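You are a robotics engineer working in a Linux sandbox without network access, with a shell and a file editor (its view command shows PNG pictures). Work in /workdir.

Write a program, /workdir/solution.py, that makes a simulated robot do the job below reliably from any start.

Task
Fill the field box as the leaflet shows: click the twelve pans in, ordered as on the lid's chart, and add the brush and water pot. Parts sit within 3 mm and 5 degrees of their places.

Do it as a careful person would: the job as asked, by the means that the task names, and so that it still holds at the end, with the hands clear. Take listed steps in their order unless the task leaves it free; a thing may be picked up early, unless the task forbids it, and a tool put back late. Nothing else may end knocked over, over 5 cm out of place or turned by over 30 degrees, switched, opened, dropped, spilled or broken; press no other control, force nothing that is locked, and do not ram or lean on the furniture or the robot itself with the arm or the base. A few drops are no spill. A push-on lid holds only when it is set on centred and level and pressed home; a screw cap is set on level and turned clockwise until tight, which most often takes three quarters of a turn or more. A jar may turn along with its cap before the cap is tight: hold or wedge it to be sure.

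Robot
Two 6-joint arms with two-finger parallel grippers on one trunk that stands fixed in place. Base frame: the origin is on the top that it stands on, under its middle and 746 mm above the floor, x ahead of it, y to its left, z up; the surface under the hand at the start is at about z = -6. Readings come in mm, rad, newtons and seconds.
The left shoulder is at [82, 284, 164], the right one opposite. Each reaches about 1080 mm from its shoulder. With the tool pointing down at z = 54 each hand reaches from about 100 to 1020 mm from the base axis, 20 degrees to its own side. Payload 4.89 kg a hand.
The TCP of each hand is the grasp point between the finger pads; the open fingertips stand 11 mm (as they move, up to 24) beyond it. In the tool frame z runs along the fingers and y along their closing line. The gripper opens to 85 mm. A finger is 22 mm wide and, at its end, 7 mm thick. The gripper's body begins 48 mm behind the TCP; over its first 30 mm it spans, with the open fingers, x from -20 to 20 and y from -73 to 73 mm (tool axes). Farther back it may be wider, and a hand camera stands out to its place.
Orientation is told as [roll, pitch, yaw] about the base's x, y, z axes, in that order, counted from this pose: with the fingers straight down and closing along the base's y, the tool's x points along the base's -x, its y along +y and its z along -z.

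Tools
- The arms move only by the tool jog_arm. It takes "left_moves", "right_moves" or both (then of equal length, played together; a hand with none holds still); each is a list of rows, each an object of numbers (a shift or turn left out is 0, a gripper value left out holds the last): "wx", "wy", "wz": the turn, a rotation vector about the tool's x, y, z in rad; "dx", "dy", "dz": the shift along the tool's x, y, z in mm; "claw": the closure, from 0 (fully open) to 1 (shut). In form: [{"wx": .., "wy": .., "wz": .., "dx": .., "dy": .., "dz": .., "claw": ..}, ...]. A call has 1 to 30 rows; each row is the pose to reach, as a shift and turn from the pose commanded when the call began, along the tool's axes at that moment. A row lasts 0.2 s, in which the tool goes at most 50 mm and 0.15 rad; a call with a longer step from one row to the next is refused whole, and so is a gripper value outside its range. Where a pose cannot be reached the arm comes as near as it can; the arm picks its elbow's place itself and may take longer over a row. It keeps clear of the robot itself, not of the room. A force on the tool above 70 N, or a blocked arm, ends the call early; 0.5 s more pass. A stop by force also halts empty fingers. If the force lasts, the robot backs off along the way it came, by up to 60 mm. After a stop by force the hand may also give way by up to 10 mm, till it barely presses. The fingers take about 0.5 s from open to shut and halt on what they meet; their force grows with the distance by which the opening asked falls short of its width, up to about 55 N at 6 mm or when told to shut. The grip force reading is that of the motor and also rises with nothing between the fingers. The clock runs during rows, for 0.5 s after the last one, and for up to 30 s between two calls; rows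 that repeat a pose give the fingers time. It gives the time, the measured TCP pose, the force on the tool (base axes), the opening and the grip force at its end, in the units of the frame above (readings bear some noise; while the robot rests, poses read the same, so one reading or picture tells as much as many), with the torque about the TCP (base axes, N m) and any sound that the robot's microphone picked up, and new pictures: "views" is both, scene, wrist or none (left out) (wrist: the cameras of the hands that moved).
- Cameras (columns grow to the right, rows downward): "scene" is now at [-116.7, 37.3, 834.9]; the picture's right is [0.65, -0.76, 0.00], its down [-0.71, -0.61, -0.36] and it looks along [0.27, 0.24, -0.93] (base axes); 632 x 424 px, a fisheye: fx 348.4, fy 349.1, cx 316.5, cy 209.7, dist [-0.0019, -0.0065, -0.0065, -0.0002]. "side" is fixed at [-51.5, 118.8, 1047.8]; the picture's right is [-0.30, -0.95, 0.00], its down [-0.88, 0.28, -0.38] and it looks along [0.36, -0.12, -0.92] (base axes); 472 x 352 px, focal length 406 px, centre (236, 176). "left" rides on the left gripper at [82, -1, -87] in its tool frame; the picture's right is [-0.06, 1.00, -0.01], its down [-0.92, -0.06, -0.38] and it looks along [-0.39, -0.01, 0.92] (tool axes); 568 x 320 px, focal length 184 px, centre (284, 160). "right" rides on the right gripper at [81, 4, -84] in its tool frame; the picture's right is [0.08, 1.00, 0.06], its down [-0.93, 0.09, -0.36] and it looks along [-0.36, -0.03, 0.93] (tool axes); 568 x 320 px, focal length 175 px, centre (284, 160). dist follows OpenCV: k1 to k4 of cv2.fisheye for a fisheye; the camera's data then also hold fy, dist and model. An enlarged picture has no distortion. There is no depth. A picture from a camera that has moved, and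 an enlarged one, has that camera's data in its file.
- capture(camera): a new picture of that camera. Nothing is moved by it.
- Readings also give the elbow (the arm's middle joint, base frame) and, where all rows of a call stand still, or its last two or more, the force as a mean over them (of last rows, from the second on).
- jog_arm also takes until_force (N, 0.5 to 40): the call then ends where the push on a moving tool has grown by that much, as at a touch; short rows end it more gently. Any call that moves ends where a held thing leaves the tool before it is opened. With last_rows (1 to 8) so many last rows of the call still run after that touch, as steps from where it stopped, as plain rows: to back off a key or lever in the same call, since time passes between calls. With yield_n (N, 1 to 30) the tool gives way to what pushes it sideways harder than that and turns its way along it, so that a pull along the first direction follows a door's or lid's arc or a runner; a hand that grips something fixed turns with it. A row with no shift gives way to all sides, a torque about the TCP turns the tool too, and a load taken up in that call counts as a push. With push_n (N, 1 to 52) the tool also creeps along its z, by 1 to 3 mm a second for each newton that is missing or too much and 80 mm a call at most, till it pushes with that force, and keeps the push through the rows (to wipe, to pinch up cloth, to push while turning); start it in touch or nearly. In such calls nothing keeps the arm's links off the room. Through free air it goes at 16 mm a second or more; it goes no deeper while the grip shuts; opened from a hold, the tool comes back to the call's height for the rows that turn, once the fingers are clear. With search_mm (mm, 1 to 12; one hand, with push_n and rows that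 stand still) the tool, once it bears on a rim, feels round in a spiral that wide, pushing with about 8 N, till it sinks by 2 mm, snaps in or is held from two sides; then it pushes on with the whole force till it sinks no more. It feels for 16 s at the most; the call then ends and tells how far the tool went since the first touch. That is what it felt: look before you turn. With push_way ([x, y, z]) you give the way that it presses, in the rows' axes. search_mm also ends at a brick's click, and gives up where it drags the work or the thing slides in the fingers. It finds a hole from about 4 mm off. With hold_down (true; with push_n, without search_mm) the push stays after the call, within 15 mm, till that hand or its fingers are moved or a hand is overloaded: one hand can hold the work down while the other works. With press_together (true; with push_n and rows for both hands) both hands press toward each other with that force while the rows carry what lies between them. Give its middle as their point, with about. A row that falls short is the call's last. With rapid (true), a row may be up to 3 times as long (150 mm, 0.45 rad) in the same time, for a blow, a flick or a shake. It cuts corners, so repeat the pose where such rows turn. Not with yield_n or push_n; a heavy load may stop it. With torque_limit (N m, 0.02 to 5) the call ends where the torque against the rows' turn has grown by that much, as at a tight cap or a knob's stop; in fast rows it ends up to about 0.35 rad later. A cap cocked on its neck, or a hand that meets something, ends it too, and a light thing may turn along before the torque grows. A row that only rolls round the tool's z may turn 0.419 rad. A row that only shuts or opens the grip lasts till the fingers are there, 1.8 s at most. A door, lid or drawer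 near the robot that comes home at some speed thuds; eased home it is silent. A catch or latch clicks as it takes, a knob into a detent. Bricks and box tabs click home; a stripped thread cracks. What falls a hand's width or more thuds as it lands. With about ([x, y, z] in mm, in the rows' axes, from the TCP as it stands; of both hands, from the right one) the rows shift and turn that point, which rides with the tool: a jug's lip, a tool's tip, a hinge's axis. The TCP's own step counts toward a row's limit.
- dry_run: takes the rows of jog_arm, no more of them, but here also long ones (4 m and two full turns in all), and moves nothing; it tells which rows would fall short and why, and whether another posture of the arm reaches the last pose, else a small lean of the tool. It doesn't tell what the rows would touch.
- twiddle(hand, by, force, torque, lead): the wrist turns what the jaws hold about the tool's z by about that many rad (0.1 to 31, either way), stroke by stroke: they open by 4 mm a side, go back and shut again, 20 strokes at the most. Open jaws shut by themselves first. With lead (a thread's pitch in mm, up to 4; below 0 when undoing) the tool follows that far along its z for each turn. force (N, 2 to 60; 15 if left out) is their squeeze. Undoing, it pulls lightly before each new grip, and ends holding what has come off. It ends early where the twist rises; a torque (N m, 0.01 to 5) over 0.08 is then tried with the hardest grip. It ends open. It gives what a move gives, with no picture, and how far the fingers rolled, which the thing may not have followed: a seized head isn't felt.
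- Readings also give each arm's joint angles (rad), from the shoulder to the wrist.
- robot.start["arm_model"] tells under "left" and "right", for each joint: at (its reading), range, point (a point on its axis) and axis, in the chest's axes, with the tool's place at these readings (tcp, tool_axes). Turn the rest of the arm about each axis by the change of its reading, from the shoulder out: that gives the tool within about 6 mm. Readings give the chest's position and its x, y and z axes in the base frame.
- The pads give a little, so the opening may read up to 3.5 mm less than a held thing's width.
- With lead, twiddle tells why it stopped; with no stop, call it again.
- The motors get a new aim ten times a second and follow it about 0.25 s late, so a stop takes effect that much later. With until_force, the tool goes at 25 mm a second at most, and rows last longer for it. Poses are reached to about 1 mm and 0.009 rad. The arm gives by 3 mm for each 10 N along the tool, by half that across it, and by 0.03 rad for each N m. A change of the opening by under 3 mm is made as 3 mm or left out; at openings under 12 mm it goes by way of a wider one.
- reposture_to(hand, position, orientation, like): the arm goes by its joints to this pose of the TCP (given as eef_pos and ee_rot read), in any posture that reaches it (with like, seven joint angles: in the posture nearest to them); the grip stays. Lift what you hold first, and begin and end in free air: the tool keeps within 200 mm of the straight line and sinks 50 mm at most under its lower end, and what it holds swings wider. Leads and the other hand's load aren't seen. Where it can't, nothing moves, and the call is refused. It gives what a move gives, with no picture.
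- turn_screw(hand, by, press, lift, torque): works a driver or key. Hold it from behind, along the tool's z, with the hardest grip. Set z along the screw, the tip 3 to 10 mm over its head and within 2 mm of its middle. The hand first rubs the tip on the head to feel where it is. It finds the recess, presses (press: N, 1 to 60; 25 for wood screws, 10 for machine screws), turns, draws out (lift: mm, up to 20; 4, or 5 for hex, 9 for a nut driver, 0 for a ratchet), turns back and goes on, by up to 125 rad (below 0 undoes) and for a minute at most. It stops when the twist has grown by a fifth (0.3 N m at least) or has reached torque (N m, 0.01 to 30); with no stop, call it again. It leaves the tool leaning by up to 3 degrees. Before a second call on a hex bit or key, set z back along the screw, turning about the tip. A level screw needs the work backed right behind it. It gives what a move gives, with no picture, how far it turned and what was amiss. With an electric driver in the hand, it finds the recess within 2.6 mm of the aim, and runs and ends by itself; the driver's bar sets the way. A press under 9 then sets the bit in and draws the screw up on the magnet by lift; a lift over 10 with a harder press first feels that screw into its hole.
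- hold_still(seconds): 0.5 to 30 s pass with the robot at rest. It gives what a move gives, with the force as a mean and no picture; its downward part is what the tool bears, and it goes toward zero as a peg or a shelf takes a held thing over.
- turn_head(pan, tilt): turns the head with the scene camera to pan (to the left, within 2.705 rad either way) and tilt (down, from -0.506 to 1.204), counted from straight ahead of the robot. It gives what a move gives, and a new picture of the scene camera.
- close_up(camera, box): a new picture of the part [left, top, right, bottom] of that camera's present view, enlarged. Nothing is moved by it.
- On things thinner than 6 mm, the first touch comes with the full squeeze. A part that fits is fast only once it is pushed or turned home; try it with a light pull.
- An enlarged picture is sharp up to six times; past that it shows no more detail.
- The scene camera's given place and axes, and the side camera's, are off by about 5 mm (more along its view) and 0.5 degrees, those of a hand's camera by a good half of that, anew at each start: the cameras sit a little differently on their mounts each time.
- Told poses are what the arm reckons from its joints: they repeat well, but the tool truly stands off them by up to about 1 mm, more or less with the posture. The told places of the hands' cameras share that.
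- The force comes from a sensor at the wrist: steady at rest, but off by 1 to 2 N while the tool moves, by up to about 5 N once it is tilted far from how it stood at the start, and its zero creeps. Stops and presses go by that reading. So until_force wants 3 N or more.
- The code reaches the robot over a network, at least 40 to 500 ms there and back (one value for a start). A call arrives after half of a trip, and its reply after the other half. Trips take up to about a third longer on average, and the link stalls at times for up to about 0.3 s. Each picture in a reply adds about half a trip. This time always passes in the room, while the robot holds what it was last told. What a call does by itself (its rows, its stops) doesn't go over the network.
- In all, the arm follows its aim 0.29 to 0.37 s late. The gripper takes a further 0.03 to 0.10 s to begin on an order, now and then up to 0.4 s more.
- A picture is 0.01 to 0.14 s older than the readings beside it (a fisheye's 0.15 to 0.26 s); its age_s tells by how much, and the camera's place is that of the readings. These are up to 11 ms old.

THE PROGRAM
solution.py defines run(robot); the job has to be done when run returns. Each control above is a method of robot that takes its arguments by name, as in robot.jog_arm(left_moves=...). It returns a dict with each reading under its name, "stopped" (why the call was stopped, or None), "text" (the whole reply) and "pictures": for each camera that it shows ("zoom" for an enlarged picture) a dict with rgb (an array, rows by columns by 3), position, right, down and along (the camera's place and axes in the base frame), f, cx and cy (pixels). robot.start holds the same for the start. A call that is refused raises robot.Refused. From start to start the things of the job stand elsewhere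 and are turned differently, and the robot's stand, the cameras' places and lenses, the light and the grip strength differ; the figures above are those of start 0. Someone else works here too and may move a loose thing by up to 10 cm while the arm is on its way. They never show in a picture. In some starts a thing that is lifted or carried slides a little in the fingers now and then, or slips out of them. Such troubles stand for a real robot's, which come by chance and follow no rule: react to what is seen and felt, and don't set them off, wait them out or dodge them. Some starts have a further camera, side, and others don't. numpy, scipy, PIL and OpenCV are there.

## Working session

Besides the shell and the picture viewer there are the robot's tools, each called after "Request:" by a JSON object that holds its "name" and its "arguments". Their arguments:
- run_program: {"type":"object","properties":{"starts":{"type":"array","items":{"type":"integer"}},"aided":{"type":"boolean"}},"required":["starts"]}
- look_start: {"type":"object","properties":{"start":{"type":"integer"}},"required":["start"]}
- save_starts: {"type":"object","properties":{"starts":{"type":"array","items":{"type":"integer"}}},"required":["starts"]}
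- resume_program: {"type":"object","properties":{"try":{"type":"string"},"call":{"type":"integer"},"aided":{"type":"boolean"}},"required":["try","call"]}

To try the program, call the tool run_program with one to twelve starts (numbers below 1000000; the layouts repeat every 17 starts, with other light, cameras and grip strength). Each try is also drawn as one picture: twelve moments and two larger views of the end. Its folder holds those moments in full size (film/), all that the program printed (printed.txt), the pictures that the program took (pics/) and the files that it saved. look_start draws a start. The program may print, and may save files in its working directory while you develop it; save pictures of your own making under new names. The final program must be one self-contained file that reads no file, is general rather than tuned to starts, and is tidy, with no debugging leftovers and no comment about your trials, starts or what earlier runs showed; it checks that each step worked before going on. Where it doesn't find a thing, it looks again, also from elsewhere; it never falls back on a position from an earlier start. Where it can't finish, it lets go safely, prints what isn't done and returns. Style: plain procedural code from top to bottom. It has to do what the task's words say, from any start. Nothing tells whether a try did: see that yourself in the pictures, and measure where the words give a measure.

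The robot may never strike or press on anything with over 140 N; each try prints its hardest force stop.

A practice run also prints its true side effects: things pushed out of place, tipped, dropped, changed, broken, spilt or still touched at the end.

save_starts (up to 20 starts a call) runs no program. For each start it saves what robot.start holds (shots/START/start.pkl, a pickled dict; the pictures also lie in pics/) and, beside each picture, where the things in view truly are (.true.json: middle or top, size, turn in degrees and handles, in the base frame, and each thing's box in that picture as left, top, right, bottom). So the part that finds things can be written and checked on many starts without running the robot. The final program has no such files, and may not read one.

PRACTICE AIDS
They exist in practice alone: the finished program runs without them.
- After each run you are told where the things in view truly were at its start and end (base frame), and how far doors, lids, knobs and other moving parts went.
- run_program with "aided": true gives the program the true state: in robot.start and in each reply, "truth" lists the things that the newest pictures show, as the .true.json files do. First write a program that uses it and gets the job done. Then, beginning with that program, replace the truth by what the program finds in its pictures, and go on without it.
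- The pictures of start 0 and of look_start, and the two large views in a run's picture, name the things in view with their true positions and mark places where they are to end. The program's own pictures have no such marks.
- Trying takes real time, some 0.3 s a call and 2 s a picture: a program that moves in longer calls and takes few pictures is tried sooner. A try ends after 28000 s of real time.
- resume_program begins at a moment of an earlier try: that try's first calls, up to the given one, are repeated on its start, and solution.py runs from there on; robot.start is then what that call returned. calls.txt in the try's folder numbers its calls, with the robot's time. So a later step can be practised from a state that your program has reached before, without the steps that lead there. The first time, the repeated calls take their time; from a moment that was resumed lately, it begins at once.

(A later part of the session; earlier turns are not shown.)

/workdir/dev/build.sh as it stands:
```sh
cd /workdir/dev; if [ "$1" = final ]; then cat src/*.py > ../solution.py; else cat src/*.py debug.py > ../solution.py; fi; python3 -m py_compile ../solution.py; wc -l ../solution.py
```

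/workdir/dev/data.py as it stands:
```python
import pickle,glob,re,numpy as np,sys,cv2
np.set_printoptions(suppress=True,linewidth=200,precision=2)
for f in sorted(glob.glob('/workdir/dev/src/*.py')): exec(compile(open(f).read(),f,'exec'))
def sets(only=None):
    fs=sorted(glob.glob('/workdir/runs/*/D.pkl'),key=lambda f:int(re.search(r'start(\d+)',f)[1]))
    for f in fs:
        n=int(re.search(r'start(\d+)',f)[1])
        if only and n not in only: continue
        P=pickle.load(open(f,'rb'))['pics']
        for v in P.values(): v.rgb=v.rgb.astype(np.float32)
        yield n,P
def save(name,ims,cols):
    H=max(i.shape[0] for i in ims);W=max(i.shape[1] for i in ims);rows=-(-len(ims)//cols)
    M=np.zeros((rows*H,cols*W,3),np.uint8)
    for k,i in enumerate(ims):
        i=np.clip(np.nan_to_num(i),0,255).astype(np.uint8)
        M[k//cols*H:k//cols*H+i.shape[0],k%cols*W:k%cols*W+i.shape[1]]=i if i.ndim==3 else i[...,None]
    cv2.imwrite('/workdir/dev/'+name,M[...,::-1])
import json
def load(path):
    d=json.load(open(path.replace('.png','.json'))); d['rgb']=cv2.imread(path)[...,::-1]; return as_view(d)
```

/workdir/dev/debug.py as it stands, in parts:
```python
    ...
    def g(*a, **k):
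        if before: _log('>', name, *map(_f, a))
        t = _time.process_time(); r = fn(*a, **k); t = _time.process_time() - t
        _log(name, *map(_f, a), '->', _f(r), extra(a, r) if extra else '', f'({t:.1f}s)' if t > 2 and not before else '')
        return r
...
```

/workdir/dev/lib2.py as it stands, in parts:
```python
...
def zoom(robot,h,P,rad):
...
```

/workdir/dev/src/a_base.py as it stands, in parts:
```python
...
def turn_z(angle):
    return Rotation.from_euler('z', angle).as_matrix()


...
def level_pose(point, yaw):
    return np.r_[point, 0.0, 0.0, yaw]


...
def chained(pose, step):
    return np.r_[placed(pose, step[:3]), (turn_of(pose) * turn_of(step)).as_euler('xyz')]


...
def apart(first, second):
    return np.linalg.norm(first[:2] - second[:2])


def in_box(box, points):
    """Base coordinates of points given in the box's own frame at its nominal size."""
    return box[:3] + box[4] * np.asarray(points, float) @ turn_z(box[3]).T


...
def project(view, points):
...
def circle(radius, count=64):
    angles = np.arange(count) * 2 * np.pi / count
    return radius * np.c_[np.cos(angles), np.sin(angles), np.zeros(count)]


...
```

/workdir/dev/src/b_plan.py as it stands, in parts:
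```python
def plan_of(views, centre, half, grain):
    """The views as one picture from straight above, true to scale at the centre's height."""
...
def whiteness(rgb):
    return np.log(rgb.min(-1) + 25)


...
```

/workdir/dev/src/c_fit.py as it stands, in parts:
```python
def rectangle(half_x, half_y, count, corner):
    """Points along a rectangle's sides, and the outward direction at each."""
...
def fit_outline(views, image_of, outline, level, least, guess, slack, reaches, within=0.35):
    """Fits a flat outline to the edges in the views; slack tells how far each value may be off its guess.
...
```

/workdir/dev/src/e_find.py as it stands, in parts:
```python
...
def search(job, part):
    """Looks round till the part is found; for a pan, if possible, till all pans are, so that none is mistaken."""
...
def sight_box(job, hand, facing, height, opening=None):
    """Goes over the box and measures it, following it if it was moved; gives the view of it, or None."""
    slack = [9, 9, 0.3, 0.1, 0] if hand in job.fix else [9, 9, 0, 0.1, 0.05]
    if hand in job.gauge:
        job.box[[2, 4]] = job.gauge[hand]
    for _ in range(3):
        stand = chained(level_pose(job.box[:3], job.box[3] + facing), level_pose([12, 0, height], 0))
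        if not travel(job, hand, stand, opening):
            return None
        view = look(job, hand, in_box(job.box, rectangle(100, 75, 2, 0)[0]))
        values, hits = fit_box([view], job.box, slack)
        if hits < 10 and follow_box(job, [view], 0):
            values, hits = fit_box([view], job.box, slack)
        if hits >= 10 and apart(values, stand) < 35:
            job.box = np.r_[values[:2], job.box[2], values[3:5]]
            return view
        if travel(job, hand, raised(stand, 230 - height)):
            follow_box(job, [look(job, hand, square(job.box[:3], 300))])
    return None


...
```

Request:
{"name": "run_program", "arguments": {"starts": [0], "aided": true}}

```text
start 0: the program ran to its end; ended at 184 s after 117 calls; force stops 0; side effects: none; picture: runs/015_start0/film.png
truly, at the start (base frame, mm): field box middle [291.0, 66.0, 4.0], turned -100.0 degrees; travel brush middle [305.0, 467.0, 0.0], turned 172.0 degrees; steel water pot middle [436.0, -62.0, 10.0], turned -48.0 degrees; primrose paint pan middle [188.0, -319.0, -1.0], turned -76.0 degrees; marigold paint pan middle [391.0, -202.0, 6.0], turned 177.0 degrees; vermilion paint pan middle [417.0, 361.0, 5.0], turned 164.0 degrees; magenta paint pan middle [323.0, 309.0, 5.0], turned 50.0 degrees; violet paint pan middle [129.0, 206.0, -1.0], turned -83.0 degrees; cobalt paint pan middle [311.0, -204.0, 6.0], turned 119.0 degrees; turquoise paint pan middle [387.0, -127.0, 6.0], turned 169.0 degrees; leaf green paint pan middle [413.0, 266.0, 5.0], turned -41.0 degrees; buff paint pan middle [134.0, 117.0, -1.0], turned -39.0 degrees; sepia paint pan middle [418.0, 480.0, -1.0], turned 144.0 degrees; slate paint pan middle [311.0, -149.0, 6.0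], turned -16.0 degrees; lamp black paint pan middle [166.0, 252.0, -1.0], turned 76.0 degrees; field box leaflet middle [621.0, 74.0, 127.0], turned -102.0 degrees
truly, at the end (base frame, mm): field box middle [291.0, 66.0, 4.0], turned -100.0 degrees; travel brush middle [305.0, 467.0, 0.0], turned 172.0 degrees; steel water pot middle [436.0, -62.0, 10.0], turned -48.0 degrees; primrose paint pan middle [188.0, -319.0, -1.0], turned -76.0 degrees; marigold paint pan middle [391.0, -202.0, 6.0], turned 177.0 degrees; vermilion paint pan middle [417.0, 361.0, 5.0], turned 164.0 degrees; magenta paint pan middle [323.0, 309.0, 5.0], turned 50.0 degrees; violet paint pan middle [129.0, 206.0, -1.0], turned -83.0 degrees; cobalt paint pan middle [311.0, -204.0, 6.0], turned 119.0 degrees; turquoise paint pan middle [387.0, -127.0, 6.0], turned 169.0 degrees; leaf green paint pan middle [413.0, 266.0, 5.0], turned -41.0 degrees; buff paint pan middle [134.0, 117.0, -1.0], turned -39.0 degrees; sepia paint pan middle [418.0, 480.0, -1.0], turned 144.0 degrees; slate paint pan middle [311.0, -149.0, 6.0], turned -16.0 degrees; lamp black paint pan middle [166.0, 252.0, -1.0], turned 76.0 degrees; field box leaflet middle [621.0, 74.0, 127.0], turned -102.0 degrees
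truly, parts that move: field box lid turns from 0 (shut) to 180 (open) degrees: 180 at the start, 180 to 180 on the way, 180 at the end
Stopped: the box could not be measured
Not in place: pan 1 of the back row, pan 2 of the back row, pan 4 of the back row, pan 3 of the back row, pan 5 of the back row, pan 6 of the back row, pan 1 of the front row, pan 2 of the front row, pan 4 of the front row, pan 3 of the front row, pan 5 of the front row, pan 6 of the front row, brush, water pot
```

```bash
cd /workdir && head -12 runs/015_start0/log.txt; cat >> dev/data.py <<'E'
def runview(run,call):
    d=glob.glob(f'/workdir/runs/{run}')[0]; i,cam,box,table=pickle.load(open(d+'/views.pkl','rb'))[call]
    f=sorted(glob.glob(d+'/pics/*zoom.png'),key=lambda f:int(f.split('/')[-1].split('_')[0]))[i]
    return SimpleNamespace(**cam,rgb=cv2.imread(f)[...,::-1].astype(np.float32),box=box,table=table,file=f)
E
cat > dev/pv.py <<'E'
from data import *
# pv.py run cols call...
save('a.png',[cv2.putText(runview(*(c.split(':')[0],int(c.split(':')[1])) if ':' in c else (sys.argv[1],int(c))).rgb.astype(np.uint8).copy(),c,(3,12),0,.45,(255,255,0),1) for c in sys.argv[3:]],int(sys.argv[2]))
E
```

```text
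13 map_room  (view6, view7, view8, view9, view10, view11, view12, view13) -> None [524.5 95.5 0.0](([520.0 664.0 0.0], [0.1 1.0 0.0]), ([520.0 -556.0 0.0], [-0.1 -1.0 -0.0]))8263 (4.1s)
13 find_box  -> None [294.0 90.0 0.0 -1.728 0.940] (11.4s)
16 follow_box  (view16) 0 -> True [296.0 88.0 0.0 -1.728 0.940] 
19 follow_box  (view19) -> True [296.0 88.0 0.0 -1.763 0.940] 
22 follow_box  (view22) 0 -> True [296.0 88.0 0.0 -1.798 0.940] 
25 follow_box  (view25) -> True [296.0 88.0 0.0 -1.763 0.940] 
28 follow_box  (view28) 0 -> True [296.0 88.0 0.0 -1.798 0.940] 
31 follow_box  (view31) -> True [296.0 88.0 0.0 -1.763 0.940] 
31 sight_box  left 1.57 230 85 -> None [296.0 88.0 0.0 -1.763 0.940] 
31 calibrate  left -> False [296.0 88.0 0.0 -1.763 0.940]None 
41 map_room  (view34, view35, view36, view37, view38, view39, view40, view41) -> None [524.5 95.5 0.0](([520.0 664.0 0.0], [0.1 1.0 0.0]), ([520.0 -556.0 0.0], [-0.1 -1.0 -0.0]))8253 (4.1s)
41 find_box  -> None [294.0 90.0 0.0 -1.728 0.940] (12.4s)
```

```bash
cd /workdir/dev && cat > t.py <<'E'
from data import *
v=runview('015*',16); g=np.array([296,88,0,-1.728,.94])
pts,nr=rectangle(83,57.85,40,4)
val,h=fit_outline([v],lambda x,view,p:project(view,in_box(x,p)),(pts,nr),lambda r:-whiteness(r),.3,g,[9,9,0,.1,.05],(5,3,1.5)); print(val,h.reshape(4,-1).sum(1),(v.origin-g[:3])@turn_z(g[3])/g[4])
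im=cv2.resize(v.rgb,None,fx=2,fy=2,interpolation=cv2.INTER_CUBIC)
for p in project(v,in_box(val,pts)): cv2.circle(im,tuple((p*2).astype(int).tolist()),1,(255,0,0))
V=[runview('015*',k) for k in range(6,14)]
plan=plan_of(V,np.array([300,0,0.]),(220,460),3.0)
c=cv2.morphologyEx(np.log(plan.rgb+25),cv2.MORPH_GRADIENT,np.ones((2,2),np.uint8)).max(-1)
r=plan.rgb.copy(); r[c>.12]=(255,0,0)
save('a.png',[im,cv2.resize(r.transpose(1,0,2)[::-1,::-1],None,fx=3,fy=3)],1)
E
python3 t.py
```

```text
[295.79  87.81   0.    -1.75   0.93] [40 40 40 40] [  0.11 -78.83 337.23]
```

View /workdir/dev/a.png

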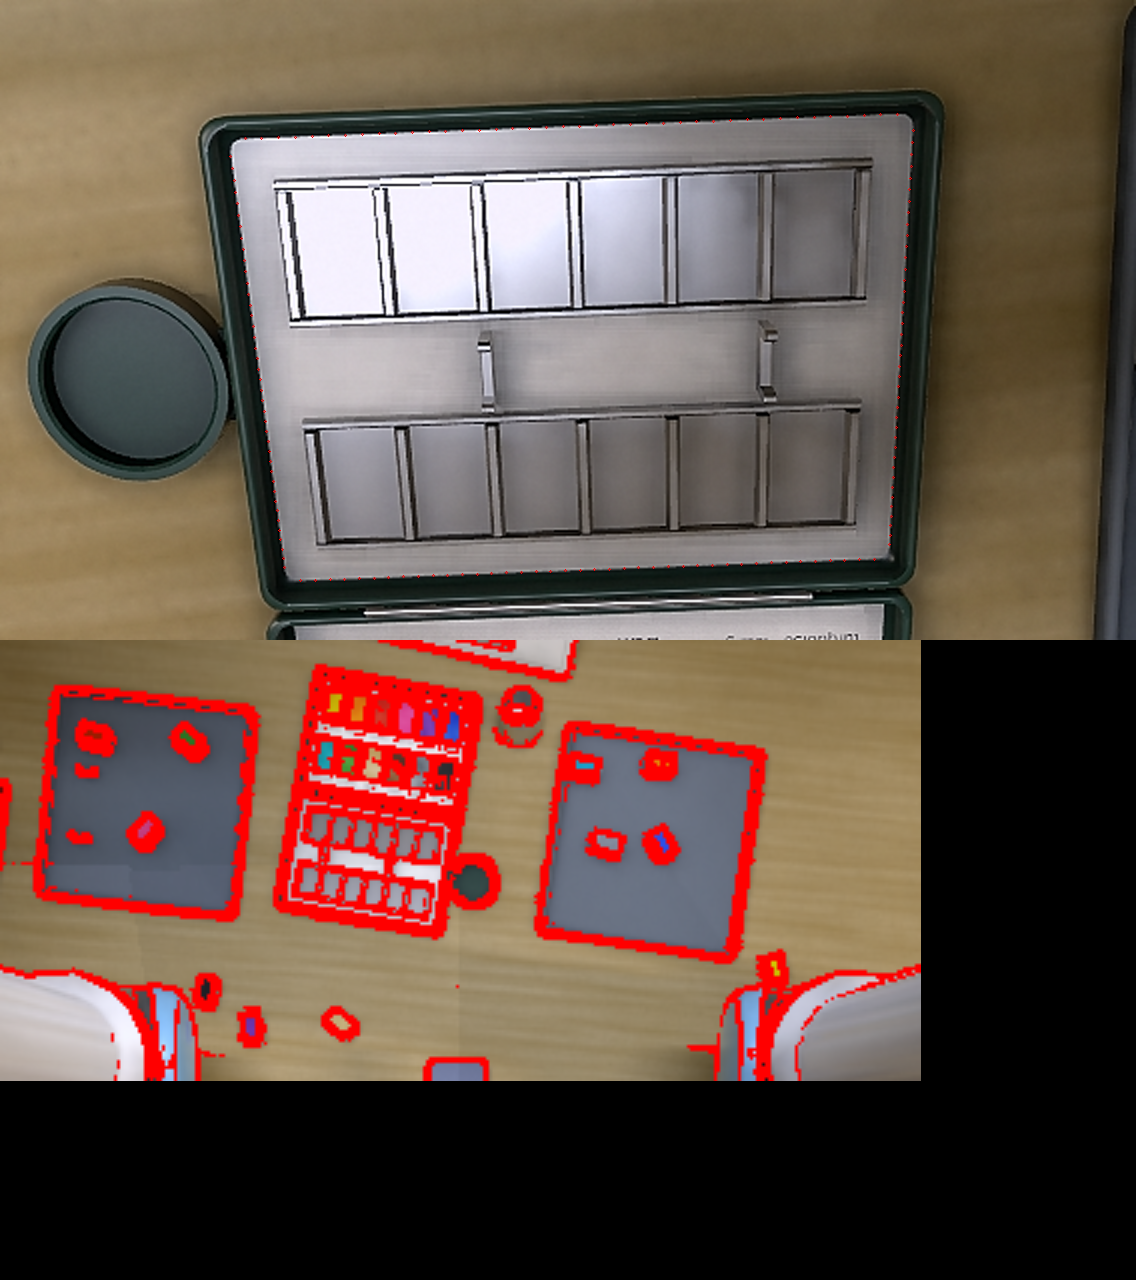

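```bash
cd /workdir/dev && cat > ed.py <<'E'
import glob
def rep(old,new,count=1):
    hits=[f for f in glob.glob('/workdir/dev/src/*.py') if old in open(f).read()]
    assert len(hits)==1,(len(hits),old)
    s=open(hits[0]).read(); assert count==0 or s.count(old)==count,(s.count(old),old)
    open(hits[0],'w').write(s.replace(old,new))
def fn(name,new):
    import re
    for f in glob.glob('/workdir/dev/src/*.py'):
        s=open(f).read(); m=re.search(r'^def '+name+r'\(.*?(?=\n\n\n|\n?\Z)',s,flags=re.S|re.M)
        if m:
            open(f,'w').write(s[:m.start()]+new.strip('\n')+s[m.end():] if new.strip() else s[:m.start()-3]+s[m.end():] if m.start()>3 else s[:m.start()]+s[m.end()+3:]); return
    raise KeyError(name)
E
python3 - <<'E'
from ed import *
rep('''        stand = chained(level_pose(job.box[:3], job.box[3] + facing), level_pose([12, 0, height], 0))
''','''        middle = level_pose(job.box[:3], job.box[3] + facing)
        stand = chained(middle, level_pose([12 + 26 * abs(np.sin(facing)), 0, height], 0))
''')
rep("apart(values, stand) < 35","apart(values, middle) < 20")
E
sh build.sh
```

```text
1113 ../solution.py
```

Request:
{"name": "run_program", "arguments": {"starts": [0], "aided": true}}

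```text
start 0: the program ran to its end; ended at 662 s after 370 calls; force stops 0; side effects: none; picture: runs/016_start0/film.png
truly, at the start (base frame, mm): field box middle [291.0, 66.0, 4.0], turned -100.0 degrees; travel brush middle [305.0, 467.0, 0.0], turned 172.0 degrees; steel water pot middle [436.0, -62.0, 10.0], turned -48.0 degrees; primrose paint pan middle [188.0, -319.0, -1.0], turned -76.0 degrees; marigold paint pan middle [391.0, -202.0, 6.0], turned 177.0 degrees; vermilion paint pan middle [417.0, 361.0, 5.0], turned 164.0 degrees; magenta paint pan middle [323.0, 309.0, 5.0], turned 50.0 degrees; violet paint pan middle [129.0, 206.0, -1.0], turned -83.0 degrees; cobalt paint pan middle [311.0, -204.0, 6.0], turned 119.0 degrees; turquoise paint pan middle [387.0, -127.0, 6.0], turned 169.0 degrees; leaf green paint pan middle [413.0, 266.0, 5.0], turned -41.0 degrees; buff paint pan middle [134.0, 117.0, -1.0], turned -39.0 degrees; sepia paint pan middle [418.0, 480.0, -1.0], turned 144.0 degrees; slate paint pan middle [311.0, -149.0, 6.0], turned -16.0 degrees; lamp black paint pan middle [166.0, 252.0, -1.0], turned 76.0 degrees; field box leaflet middle [621.0, 74.0, 127.0], turned -102.0 degrees
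truly, at the end (base frame, mm): field box middle [293.0, 67.0, 4.0], turned -101.0 degrees; travel brush middle [305.0, 467.0, 0.0], turned 172.0 degrees; steel water pot middle [436.0, -62.0, 10.0], turned -48.0 degrees; primrose paint pan middle [336.0, 139.0, 5.0], turned 78.0 degrees; marigold paint pan middle [332.0, 117.0, 5.0], turned -102.0 degrees; vermilion paint pan middle [417.0, 361.0, 5.0], turned 164.0 degrees; magenta paint pan middle [360.0, 306.0, 5.0], turned 111.0 degrees; violet paint pan middle [129.0, 206.0, -1.0], turned -83.0 degrees; cobalt paint pan middle [311.0, -204.0, 6.0], turned 119.0 degrees; turquoise paint pan middle [387.0, -127.0, 6.0], turned 169.0 degrees; leaf green paint pan middle [413.0, 266.0, 5.0], turned -41.0 degrees; buff paint pan middle [134.0, 117.0, -1.0], turned -39.0 degrees; sepia paint pan middle [418.0, 480.0, -1.0], turned 144.0 degrees; slate paint pan middle [311.0, -149.0, 6.0], turned -16.0 degrees; lamp black paint pan middle [166.0, 252.0, -1.0], turned 76.0 degrees; field box leaflet middle [621.0, 74.0, 127.0], turned -102.0 degrees
truly, parts that move: field box lid turns from 0 (shut) to 180 (open) degrees: 180 at the start, 180 to 180 on the way, 180 at the end
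Stopped: the pan 4 of the back row is nowhere to be seen
Not in place: pan 4 of the back row, pan 3 of the back row, pan 5 of the back row, pan 6 of the back row, pan 1 of the front row, pan 2 of the front row, pan 4 of the front row, pan 3 of the front row, pan 5 of the front row, pan 6 of the front row, brush, water pot
```

```bash
cd /workdir && head -135 runs/016_start0/log.txt | cut -c1-210
```

```text
13 map_room  (view6, view7, view8, view9, view10, view11, view12, view13) -> None [524.5 95.5 0.0](([520.0 664.0 0.0], [0.1 1.0 0.0]), ([520.0 -556.0 0.0], [-0.1 -1.0 -0.0]))8253 (4.0s)
13 find_box  -> None [294.0 90.0 0.0 -1.728 0.940] (11.6s)
16 sight_box  left 1.57 230 85 -> view16 [296.0 87.9 0.0 -1.749 0.925] 
19 sight_box  left 0 100 85 -> view19 [294.0 89.8 0.0 -1.749 0.921] 
23 sight_box  left 3.14 100 85 -> view23 [297.1 89.0 0.0 -1.749 0.920] 
26    jog left [297.2, 100.1, 23.1] [0.6, 0.1, 1.4] 0.0  touch
26 lower  left [297.5 100.4 7.4 0.000 0.000 1.394] 2 -> 15.75  
27 calibrate  left -> True [295.6 89.4 -1.3 -1.748 0.932][1.7 0.2 -1.3 0.003 -0.000 -0.001] 
32 sight_box  right 1.57 230 85 -> view32 [292.6 92.4 -1.3 -1.749 0.938] 
35 sight_box  right 0 100 85 -> view35 [297.8 91.7 -1.3 -1.749 0.941] 
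36    dry right hand would fall short: row 4, 5 (row 4: joint 6 at its end (1 is at the shoulder); short by 5.0 mm and 2.74 rad; another posture of the arm reac
37    dry right hand would fall short: row 4, 5 (row 4: joint 6 at its end (1 is at the shoulder); short by 5.0 mm and 2.74 rad; another posture of the arm reac
38    dry right hand would fall short: row 4, 5 (row 4: joint 6 at its end (1 is at the shoulder); short by 5.0 mm and 2.67 rad; another posture of the arm reac
38 sight_box  right 3.14 100 85 -> None [297.8 91.7 -1.3 -1.749 0.941] 
38 calibrate  right -> False [297.8 91.7 -1.3 -1.749 0.941]None 
49 map_room  (view42, view43, view44, view45, view46, view47, view48, view49) -> None [529.0 98.5 -5.5](([520.0 668.0 -5.5], [0.1 1.0 0.0]), ([520.0 -550.0 -5.5], [-0.1 -1.0 -0.0]))8280 (4.7s)
49 find_box  -> None [296.0 90.0 -5.5 -1.728 0.940] (14.0s)
52 sight_box  right 1.57 230 85 -> view52 [292.9 92.1 -5.5 -1.749 0.950] 
55 sight_box  right 0 100 85 -> view55 [297.4 90.4 -5.5 -1.749 0.962] 
59 sight_box  right 3.14 100 85 -> view59 [293.4 88.5 -5.5 -1.748 0.964] 
62    jog right [298.1, 101.8, 23.2] [-0.4, -0.6, 1.0] 0.0  touch
62 lower  right [297.4 100.5 8.9 0.000 0.000 1.395] 2 -> 14.29  
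63 calibrate  right -> True [295.4 89.5 -1.2 -1.747 0.933][-1.6 2.4 2.7 -0.001 -0.002 -0.002] 
74 map_room  (view67, view68, view69, view70, view71, view72, view73, view74) -> None [529.0 98.5 -5.4](([520.0 668.0 -5.4], [0.1 1.0 0.0]), ([520.0 -550.0 -5.4], [-0.1 -1.0 -0.0]))8274 (4.6s)
74 follow_box  (view67, view68, view69, view70, view71, view72, view73, view74) -> True [295.4 89.5 -1.2 -1.747 0.933] 
74 notice (view67) 16 
      pan[420.9 363.2 3.5 0.023 -0.077 2.861]#3:0.08/0.23 ERR vermil [3.5 2.2 -6.3] -0 tilt 0 
      pan[188.9 -317.2 1.7 0.079 -0.147 1.764]#0:0.06/0.26 ERR primro [0.4 2.5 -2.1] -3 tilt 0 
      pan[394.6 -202.3 2.6 0.041 0.084 -0.027]#1:0.04/0.26 ERR marigo [3.2 -0.1 -8.3] 1 tilt 0 
      pan[392.7 -126.9 -0.4 -0.021 -0.064 2.954]#6:0.06/0.29 ERR turquo [5.4 0.3 -11.2] 0 tilt 0 
      pan[167.7 252.2 1.7 0.041 0.063 1.340]#11:0.01/0.33 ERR lamp b [1.5 -0.0 -2.2] 1 tilt 0 
      pan[418.6 480.4 4.2 0.031 -0.026 2.522]#8:0.15/0.15 ERR sepia  [0.5 0.3 0.4] 0 tilt 0 
      pan[314.1 -203.7 3.7 0.017 -0.045 2.078]#5:0.05/0.31 ERR cobalt [3.0 0.4 -7.1] 0 tilt 0 
      pan[416.7 268.3 3.7 0.018 -0.034 2.433]#7:0.04/0.25 ERR leaf g [3.5 2.4 -6.2] 0 tilt 0 
      pan[130.1 206.4 1.6 0.034 0.054 1.686]#4:0.02/0.34 ERR violet [1.0 0.1 -2.2] -0 tilt 0 
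      pan[327.2 312.3 1.8 0.026 0.056 0.888]#2:0.04/0.33 ERR magent [3.9 3.2 -8.1] 1 tilt 0 
      pan[135.5 117.7 0.7 0.047 -0.054 2.473]#9:0.03/0.21 ERR buff p [1.2 0.6 -3.1] 1 tilt 0 
      pan[315.5 -149.2 1.4 -0.006 -0.044 2.859]#10:0.03/0.31 ERR slate  [4.3 -0.1 -9.5] -0 tilt 0 
      brush[323.5 461.5 3.6 0.000 0.000 2.985] ERR travel [-0.1 -2.6 3.6] -1 tilt 0 
      pot[432.0 -61.0 29.1 0.000 0.000 0.000] ERR steel  [-4.0 1.0 3.3] 48 tilt 0 
      pot[262.0 -14.0 29.1 0.000 0.000 0.000] ERR steel  [-174.0 48.0 3.3] 48 tilt 0 
      pot[319.0 140.0 29.1 0.000 0.000 0.000] ERR steel  [-117.0 202.0 3.3] 48 tilt 0
74 > fill_in  pan 1 of the back row
75    dry right hand would fall short: row 4, 5 (row 4: the arm would meet the robot's body; short by 49.0 mm and 0.0 rad; no clear posture reaches the last pos
76    dry right hand would fall short: row 4, 5 (row 4: the arm would meet the robot's body; short by 49.0 mm and 0.0 rad; no clear posture reaches the last pos
77    dry right hand would fall short: row 4, 5 (row 4: the arm would meet the robot's body; short by 175.0 mm and 0.0 rad; no clear posture reaches the last po
78    dry right hand would fall short: row 4, 5 (row 4: the arm would meet the robot's body; short by 47.0 mm and 0.0 rad; no clear posture reaches the last pos
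79    dry right hand would fall short: row 4, 5 (row 4: the arm would meet the robot's body; short by 48.0 mm and 0.0 rad; no clear posture reaches the last pos
80    dry right hand would fall short: row 4, 5 (row 4: the arm would meet the robot's body; short by 170.0 mm and 0.0 rad; no clear posture reaches the last po
81    dry right hand would fall short: row 3, 4 (row 3: the arm would meet the robot's body; short by 64.0 mm and 0.0 rad; no clear posture reaches the last pos
82    dry right hand would fall short: row 3, 4 (row 3: the arm would meet the robot's body; short by 65.0 mm and 0.0 rad; no clear posture reaches the last pos
83    dry right hand would fall short: row 3, 4 (row 3: the arm would meet the robot's body; short by 176.0 mm and 0.0 rad; no clear posture reaches the last po
84    dry right hand would fall short: row 5, 6 (row 5: the arm would meet the robot's body; short by 43.0 mm and 0.0 rad; no clear posture reaches the last pos
85    dry right hand would fall short: row 5, 6 (row 5: the arm would meet the robot's body; short by 44.0 mm and 0.0 rad; no clear posture reaches the last pos
86    dry right hand would fall short: row 5, 6 (row 5: the arm would meet the robot's body; short by 176.0 mm and 0.0 rad; no clear posture reaches the last po
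87    dry right hand would fall short: row 2, 3, 4 (row 2: the arm would meet the robot's body; short by 40.0 mm and 0.035 rad; no clear posture reaches the las
88    dry right hand would fall short: row 3, 4 (row 3: the arm would meet the robot's body; short by 128.0 mm and 0.0 rad; no clear posture reaches the last po
89    dry right hand would fall short: row 2, 3, 4 (row 2: the arm would meet the robot's body; short by 40.0 mm and 0.052 rad; no clear posture reaches the las
90    dry right hand would fall short: row 3, 4 (row 3: the arm would meet the robot's body; short by 12.0 mm and 0.0 rad; no clear posture reaches the last pos
91    dry right hand would fall short: row 3, 4 (row 3: the arm would meet the robot's body; short by 11.0 mm and 0.0 rad; no clear posture reaches the last pos
92    dry right hand would fall short: row 3, 4 (row 3: the arm would meet the robot's body; short by 108.0 mm and 0.0 rad; no clear posture reaches the last po
93    dry right hand would fall short: row 4, 5 (row 4: the arm would meet the robot's body; short by 253.0 mm and 0.0 rad; no clear posture reaches the last po
94    dry right hand would fall short: row 4, 5 (row 4: the arm would meet the robot's body; short by 73.0 mm and 0.0 rad; no clear posture reaches the last pos
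95    dry right hand would fall short: row 4, 5 (row 4: the arm would meet the robot's body; short by 73.0 mm and 0.0 rad; no clear posture reaches the last pos
96    dry right hand would fall short: row 4, 5 (row 4: the arm would meet the robot's body; short by 253.0 mm and 0.0 rad; no clear posture reaches the last po
97    dry right hand would fall short: row 4, 5 (row 4: the arm would meet the robot's body; short by 73.0 mm and 0.0 rad; no clear posture reaches the last pos
98    dry right hand would fall short: row 4, 5 (row 4: the arm would meet the robot's body; short by 73.0 mm and 0.0 rad; no clear posture reaches the last pos
101 approach  pan 1 of the back row pan[188.9 -317.2 1.7 0.079 -0.147 1.764]#0:0.06/0.26 ERR primro [0.4 2.5 -2.1] -3 tilt 0 -> grip(right, 1.57, -0.30) False  
106 notice (view106) 1 
      pan[184.9 -319.1 0.1 -0.027 -0.002 1.805]#0:0.09/0.25 ERR primro [-3.0 -0.1 -3.7] -1 tilt 0
106    fit pan (view104, view106) moved [-0.3 -1.4 1.7 -0.016 -0.024 0.007] q 0.97  ERR primro [-1.6 0.0 -2.0] -0 tilt 0
106 inspect  right pan[188.9 -317.2 1.7 0.079 -0.147 1.764]#0:0.06/0.26 ERR primro [0.4 2.5 -2.1] -3 tilt 0 -> pan[186.2 -319.2 1.8 -0.043 -0.026 1.813]#0:0.09/0.25 ERR primro [-1.6 0.0 -2.0] -0 tilt 0  
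107    dry right hand would fall short: row 2, 3, 4, 5 (row 2: the arm would meet the robot's body; short by 2.0 mm and 0.454 rad; no clear posture reaches the l
108    dry right hand would fall short: row 4, 5 (row 4: the arm would meet the robot's body; short by 59.0 mm and 0.0 rad; no clear posture reaches the last pos
109    dry right hand would fall short: row 4, 5 (row 4: the arm would meet the robot's body; short by 59.0 mm and 0.0 rad; no clear posture reaches the last pos
110    dry right hand would fall short: row 4, 5, 6, 7 (row 4: joint 6 at its end (1 is at the shoulder); short by 2.0 mm and 2.513 rad; no clear posture reaches
111    dry right hand would fall short: row 4, 5, 6, 7 (row 4: joint 6 at its end (1 is at the shoulder); short by 2.0 mm and 2.496 rad; no clear posture reaches
112    dry right hand would fall short: row 3, 4, 5, 6, 7 (row 3: the arm would meet the robot's body; short by 1.0 mm and 0.332 rad; no clear posture reaches th
113    dry right hand would fall short: row 2, 3, 4 (row 2: the arm would meet the robot's body; short by 8.0 mm and 0.401 rad; no clear posture reaches the last
114    dry right hand would fall short: row 3, 4 (row 3: the arm would meet the robot's body; short by 51.0 mm and 0.0 rad; no clear posture reaches the last pos
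115    dry right hand would fall short: row 3, 4 (row 3: the arm would meet the robot's body; short by 52.0 mm and 0.0 rad; no clear posture reaches the last pos
116    dry right hand would fall short: row 4, 5, 6 (row 4: joint 6 at its end (1 is at the shoulder); short by 1.0 mm and 2.95 rad; no clear posture reaches the
117    dry right hand would fall short: row 4, 5, 6 (row 4: joint 6 at its end (1 is at the shoulder); short by 1.0 mm and 2.932 rad; no clear posture reaches th
118    dry right hand would fall short: row 2, 3, 4, 5, 6 (row 2: the arm would meet the robot's body; short by 1.0 mm and 0.332 rad; no clear posture reaches th
119    dry right hand would fall short: row 2, 3, 4 (row 2: the arm would meet the robot's body; short by 3.0 mm and 0.087 rad; no clear posture reaches the last
120    dry right hand would fall short: row 3, 4 (row 3: the arm would meet the robot's body; short by 4.0 mm and 0.0 rad; no clear posture reaches the last pose
121    dry right hand would fall short: row 3, 4 (row 3: the arm would meet the robot's body; short by 5.0 mm and 0.0 rad; no clear posture reaches the last pose
122    dry right hand would fall short: row 2, 3, 4, 5 (row 2: the arm would meet the robot's body; short by 3.0 mm and 0.628 rad; no clear posture reaches the l
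123    dry right hand would fall short: row 4, 5 (row 4: the arm would meet the robot's body; short by 88.0 mm and 0.0 rad; no clear posture reaches the last pos
124    dry right hand would fall short: row 4, 5 (row 4: the arm would meet the robot's body; short by 88.0 mm and 0.0 rad; no clear posture reaches the last pos
125    dry right hand would fall short: row 2, 3, 4, 5, 6 (row 2: the arm would meet the robot's body; short by 1.0 mm and 0.663 rad; no clear posture reaches th
126    dry right hand would fall short: row 4, 5, 6 (row 4: joint 6 at its end (1 is at the shoulder); short by 1.0 mm and 3.002 rad; no clear posture reaches th
127    dry right hand would fall short: row 4, 5, 6 (row 4: joint 6 at its end (1 is at the shoulder); short by 1.0 mm and 2.985 rad; no clear posture reaches th
128    dry right hand would fall short: row 4, 5, 6, 7 (row 4: joint 6 at its end (1 is at the shoulder); short by 2.0 mm and 2.426 rad; no clear posture reaches
129    dry right hand would fall short: row 4, 5, 6, 7 (row 4: joint 6 at its end (1 is at the shoulder); short by 1.0 mm and 2.391 rad; no clear posture reaches
130    dry right hand would fall short: row 3, 4, 5, 6, 7 (row 3: the arm would meet the robot's body; short by 1.0 mm and 0.419 rad; no clear posture reaches th
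132 approach  pan 1 of the back row pan[186.2 -319.2 1.8 -0.043 -0.026 1.813]#0:0.09/0.25 ERR primro [-1.6 0.0 -2.0] -0 tilt 0 -> grip(right, 1.57, -0.60) False  
134 lower  right [191.4 -318.4 22.1 -0.030 -0.557 -2.884] 4 -> -0.90  
136 pick_up  pan 1 of the back row -> True  
136 > set_down 
140    jog right [173.7, -60.2, 21.9] [0.0, 2.7, 0.8] 18.0  touch
140 lower  right [173.2 -62.0 17.4 -0.005 -0.600 0.002] 3 -> 4.53  
142 set_down  -> None  
142 put_in  pan 1 of the back row -> False  
144 approach  pan 1 of the back row pan[180.5 -58.2 2.8 -0.002 0.002 -1.575]#0:0.09/0.25 ERR primro [1.5 1.8 -1.0] -0 tilt 0 -> grip(right, 3.14, 0) True  
149 notice (view149) 1 
      pan[178.8 -58.5 -0.1 0.003 0.067 1.563]#0:0.09/0.24 ERR primro [-0.2 1.2 -4.0] -0 tilt 0
149    fit pan (view147, view149) moved [-1.4 -0.2 2.4 0.054 0.039 0.026] q 0.99  ERR primro [-0.2 -0.2 -1.4] 1 tilt 0
149 inspect  right pan[180.5 -58.2 2.8 -0.002 0.002 -1.575]#0:0.09/0.25 ERR primro [1.5 1.8 -1.0] -0 tilt 0 -> pan[179.0 -59.7 2.4 0.058 0.105 1.589]#0:0.09/0.24 ERR primro [-0.2 -0.2 -1.4] 1 tilt 0  
151 approach  pan 1 of the back row pan[179.0 -59.7 2.4 0.058 0.105 1.589]#0:0.09/0.24 ERR primro [-0.2 -0.2 -1.4] 1 tilt 0 -> grip(right, 0.00, 0) True  
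153 lower  right [180.0 -53.8 20.2 0.058 0.105 1.589] 4 -> 0.38  
155 pick_up  pan 1 of the back row -> True  
158 sight_box  right 3.14 80.38 -> view158 [295.3 89.4 -1.2 -1.747 0.933] 
159    fit pan (view159) moved [-0.8 -0.4 1.0 -0.008 -0.097 0.016] q 0.98  ERR primro [-0.3 0.1 -0.6] 1 tilt 7
159 measure_held  -> True [-4.6 0.4 -17.9 -0.008 -0.096 0.020] 
162    jog right [335.8, 144.5, 28.0] [0.5, 0.0, 1.1] 28.5  touch
162 lower  right [334.4 144.8 23.6 0.006 0.097 1.375] 1.50 -> 4.35  
163    jog right [335.8, 144.7, 27.6] [0.2, -0.2, 5.5] 28.5  
164    jog right [335.9, 144.7, 27.5] [-1.0, -2.3, 9.6] 28.5  
165    jog right [335.8, 144.8, 27.4] [-1.8, -3.9, 14.9] 28.5  
166    jog right [335.8, 144.8, 27.3] [-3.0, -5.1, 20.1] 28.5  
167    jog right [335.8, 144.8, 27.2] [-4.3, -7.1, 24.5] 28.5 SNAP 
168 press_home  pan 1 of the back row [334.4 144.8 27.6 0.006 0.097 1.375] -> True  
170 put_in  pan 1 of the back row -> True  
173 sight_box  right 3.14 100 85 -> view173 [296.6 90.0 -1.2 -1.758 0.933] 
174    fit pan (view174) moved [0.8 -0.3 -0.2 -0.002 -0.014 -0.017] q 1.00  ERR primro [-0.9 -0.9 0.3] 0 tilt 0
174 check  right (pan 1 of the back row) -> None [True_] 
174 fill_in  pan 1 of the back row -> None  
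174 > fill_in  pan 2 of the back row
176 approach  pan 2 of the back row pan[394.6 -202.3 2.6 0.041 0.084 -0.027]#1:0.04/0.26 ERR marigo [3.2 -0.1 -8.3] 1 tilt 0 -> grip(right, 0.00, 0) True  
181 notice (view181) 1 
      pan[391.6 -202.1 6.5 0.001 -0.056 3.094]#1:0.04/0.29 ERR marigo [0.4 -0.1 -4.4] 0 tilt 0
181    fit pan (view179, view181) moved [1.1 0.2 1.8 -0.026 -0.021 0.006] q 1.00  ERR marigo [-0.7 -0.1 -2.5] 1 tilt 0
181 inspect  right pan[394.6 -202.3 2.6 0.041 0.084 -0.027]#1:0.04/0.26 ERR marigo [3.2 -0.1 -8.3] 1 tilt 0 -> pan[390.6 -202.2 8.3 -0.026 -0.077 3.100]#1:0.04/0.29 ERR marigo [-0.7 -0.1 -2.5] 1 tilt 0  
183 approach  pan 2 of the back row pan[390.6 -202.2 8.3 -0.026 -0.077 3.100]#1:0.04/0.29 ERR marigo [-0.7 -0.1 -2.5] 1 tilt 0 -> grip(right, 3.14, 0) True  
```

```bash
cd /workdir && tail -n +136 runs/016_start0/log.txt | grep -v '^      ' | cut -c1-190 | head -60; grep -A3 '^2[12][0-9] notice' runs/016_start0/log.txt | cut -c1-150 | head; grep 'ERR magent' runs/016_start0/log.txt | grep '^   '
```

```text
185 lower  right [388.0 -202.6 27.0 0.026 0.077 -0.042] 4 -> -1.18  
187 pick_up  pan 2 of the back row -> True  
190 sight_box  right 3.13 78.81 -> view190 [296.6 90.1 -1.2 -1.758 0.933] 
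191    fit pan (view191) moved [0.7 1.4 1.3 0.007 0.075 -0.001] q 1.00  ERR marigo [-0.4 -0.3 -0.6] 1 tilt 5
191 measure_held  -> True [4.7 0.0 -16.1 0.010 0.073 -3.132] 
194    jog right [330.8, 113.5, 27.4] [-0.1, -0.2, 1.6] 28.0  touch
194 lower  right [329.9 113.8 22.7 0.009 0.073 1.375] 1.50 -> 4.75  
195    jog right [330.8, 113.5, 27.3] [-0.9, -1.4, 5.8] 28.0  
196    jog right [330.8, 113.6, 27.2] [-1.9, -2.7, 11.3] 28.0  
197    jog right [330.8, 113.6, 27.1] [-3.1, -4.5, 16.0] 28.0  
198    jog right [330.8, 113.6, 27.0] [-4.2, -6.4, 21.1] 28.0  
199    jog right [330.8, 113.6, 27.0] [-4.9, -7.4, 23.6] 28.0  
200    jog right [330.8, 113.6, 27.0] [-6.2, -8.8, 28.5] 28.0  
201    jog right [330.9, 113.6, 27.0] [-7.0, -10.6, 33.5] 28.0  
202    jog right [330.9, 113.6, 26.9] [-8.4, -12.2, 38.0] 28.0  
203    jog right [330.9, 113.5, 26.9] [-9.3, -10.6, 42.8] 28.0  
204    jog right [330.9, 113.5, 26.9] [-10.1, -14.9, 48.5] 28.0  
205    jog right [331.0, 113.4, 26.9] [-10.9, -13.2, 52.6] 28.0  
206    jog right [331.0, 113.5, 26.9] [-8.6, -9.6, 40.6] 28.0  
206 press_home  pan 2 of the back row [329.9 113.8 26.7 0.009 0.073 1.375] -> False  
210 sight_box  right 3.13 77.85 -> view210 [297.5 90.2 -1.2 -1.764 0.933] 
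211    fit pan (view211) moved [-0.1 0.2 -0.3 0.003 0.000 -0.003] q 1.00  ERR marigo [-0.3 -0.0 -1.3] 0 tilt 5
211 measure_held  -> True [4.8 -0.1 -16.3 0.013 0.073 -3.136] 
214    jog right [331.4, 113.5, 27.3] [0.2, 0.0, 0.8] 28.0  touch
214 lower  right [330.8 113.7 22.9 0.012 0.073 1.373] 1.50 -> 4.39  
215    jog right [331.4, 113.5, 27.2] [-0.7, -1.6, 5.4] 28.0  
216    jog right [331.3, 113.5, 27.1] [-2.0, -3.3, 10.1] 28.0  
217    jog right [331.3, 113.4, 27.0] [-3.7, -2.3, 14.9] 28.0  
218    jog right [331.4, 113.4, 26.9] [-4.5, -3.1, 19.4] 28.0  
219    jog right [331.4, 113.5, 26.9] [-5.0, -3.9, 22.8] 28.0  
220    jog right [331.4, 113.4, 26.9] [-6.3, -5.6, 27.4] 28.0  
221    jog right [331.4, 113.4, 26.8] [-7.0, -7.2, 32.6] 28.0  
222    jog right [331.4, 113.4, 26.8] [-8.5, -8.9, 37.3] 28.0  
223    jog right [331.4, 113.4, 26.8] [-9.6, -10.7, 41.9] 28.0  
224    jog right [331.4, 113.2, 26.8] [-10.3, -12.4, 47.2] 28.0  
225    jog right [331.4, 113.2, 26.8] [-11.5, -13.7, 52.2] 28.0  
226    jog right [331.4, 113.2, 26.8] [-12.5, -15.2, 57.2] 28.0  
227    jog right [331.4, 113.3, 26.9] [-8.9, -9.5, 40.2] 28.0  
227 press_home  pan 2 of the back row [330.8 113.7 26.9 0.012 0.073 1.373] -> False  
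228 > set_down 
231    jog right [179.2, -63.1, 20.1] [0.6, -0.3, 1.3] 28.0  touch
231 lower  right [180.1 -63.6 14.9 0.012 0.073 1.566] 3 -> 5.16  
233 set_down  -> None  
233 put_in  pan 2 of the back row -> False  
235 approach  pan 2 of the back row pan[179.2 -59.5 3.5 0.002 0.002 -1.578]#1:0.04/0.29 ERR marigo [0.2 -0.5 -0.4] 1 tilt 0 -> grip(right, 3.14, 0) True  
240 notice (view240) 1 
240    fit pan (view238, view240) moved [-1.2 -0.1 1.6 0.050 0.030 0.005] q 0.92  ERR marigo [-0.5 -0.8 -0.8] 0 tilt 0
240 inspect  right pan[179.2 -59.5 3.5 0.002 0.002 -1.578]#1:0.04/0.29 ERR marigo [0.2 -0.5 -0.4] 1 tilt 0 -> pan[178.8 -59.4 3.0 0.049 0.083 1.562]#1:0.05/0.29 ERR marigo [-0.5 -0.8 -0.8] 0
242 approach  pan 2 of the back row pan[178.8 -59.4 3.0 0.049 0.083 1.562]#1:0.05/0.29 ERR marigo [-0.5 -0.8 -0.8] 0 tilt 0 -> grip(right, 0.00, 0) True  
244 lower  right [179.6 -61.9 21.6 0.049 0.083 1.562] 4 -> 0.17  
246 pick_up  pan 2 of the back row -> True  
249 sight_box  right 3.13 80.07 -> view249 [297.6 90.0 -1.2 -1.766 0.933] 
250    fit pan (view250) moved [-0.8 1.1 0.5 -0.014 -0.083 0.014] q 0.98  ERR marigo [-0.6 -0.6 -0.4] 1 tilt 6
250 measure_held  -> True [3.2 0.0 -18.1 -0.013 -0.079 0.023] 
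253    jog right [331.3, 114.7, 28.8] [0.7, 0.2, 1.4] 28.5  touch
253 lower  right [331.5 115.2 24.6 0.011 0.080 1.353] 1.50 -> 4.23  
254    jog right [331.3, 114.7, 28.5] [0.0, -1.4, 4.6] 28.5  
255    jog right [331.5, 114.4, 27.8] [-0.6, -2.6, 9.1] 28.5 SNAP 
256 press_home  pan 2 of the back row [331.5 115.2 28.6 0.011 0.080 1.353] -> True  
258 put_in  pan 2 of the back row -> True  
      pan[327.2 312.3 1.8 0.026 0.056 0.888]#2:0.04/0.33 ERR magent [3.9 3.2 -8.1] 1 tilt 0 
      pan[322.8 309.1 9.8 0.003 -0.000 0.871]#2:0.07/0.33 ERR magent [-0.2 0.1 -0.1] -0 tilt 0
```

```bash
cd /workdir/dev && python3 pv.py '016*' 2 159 174 179 181
```

```text
(no output)
```

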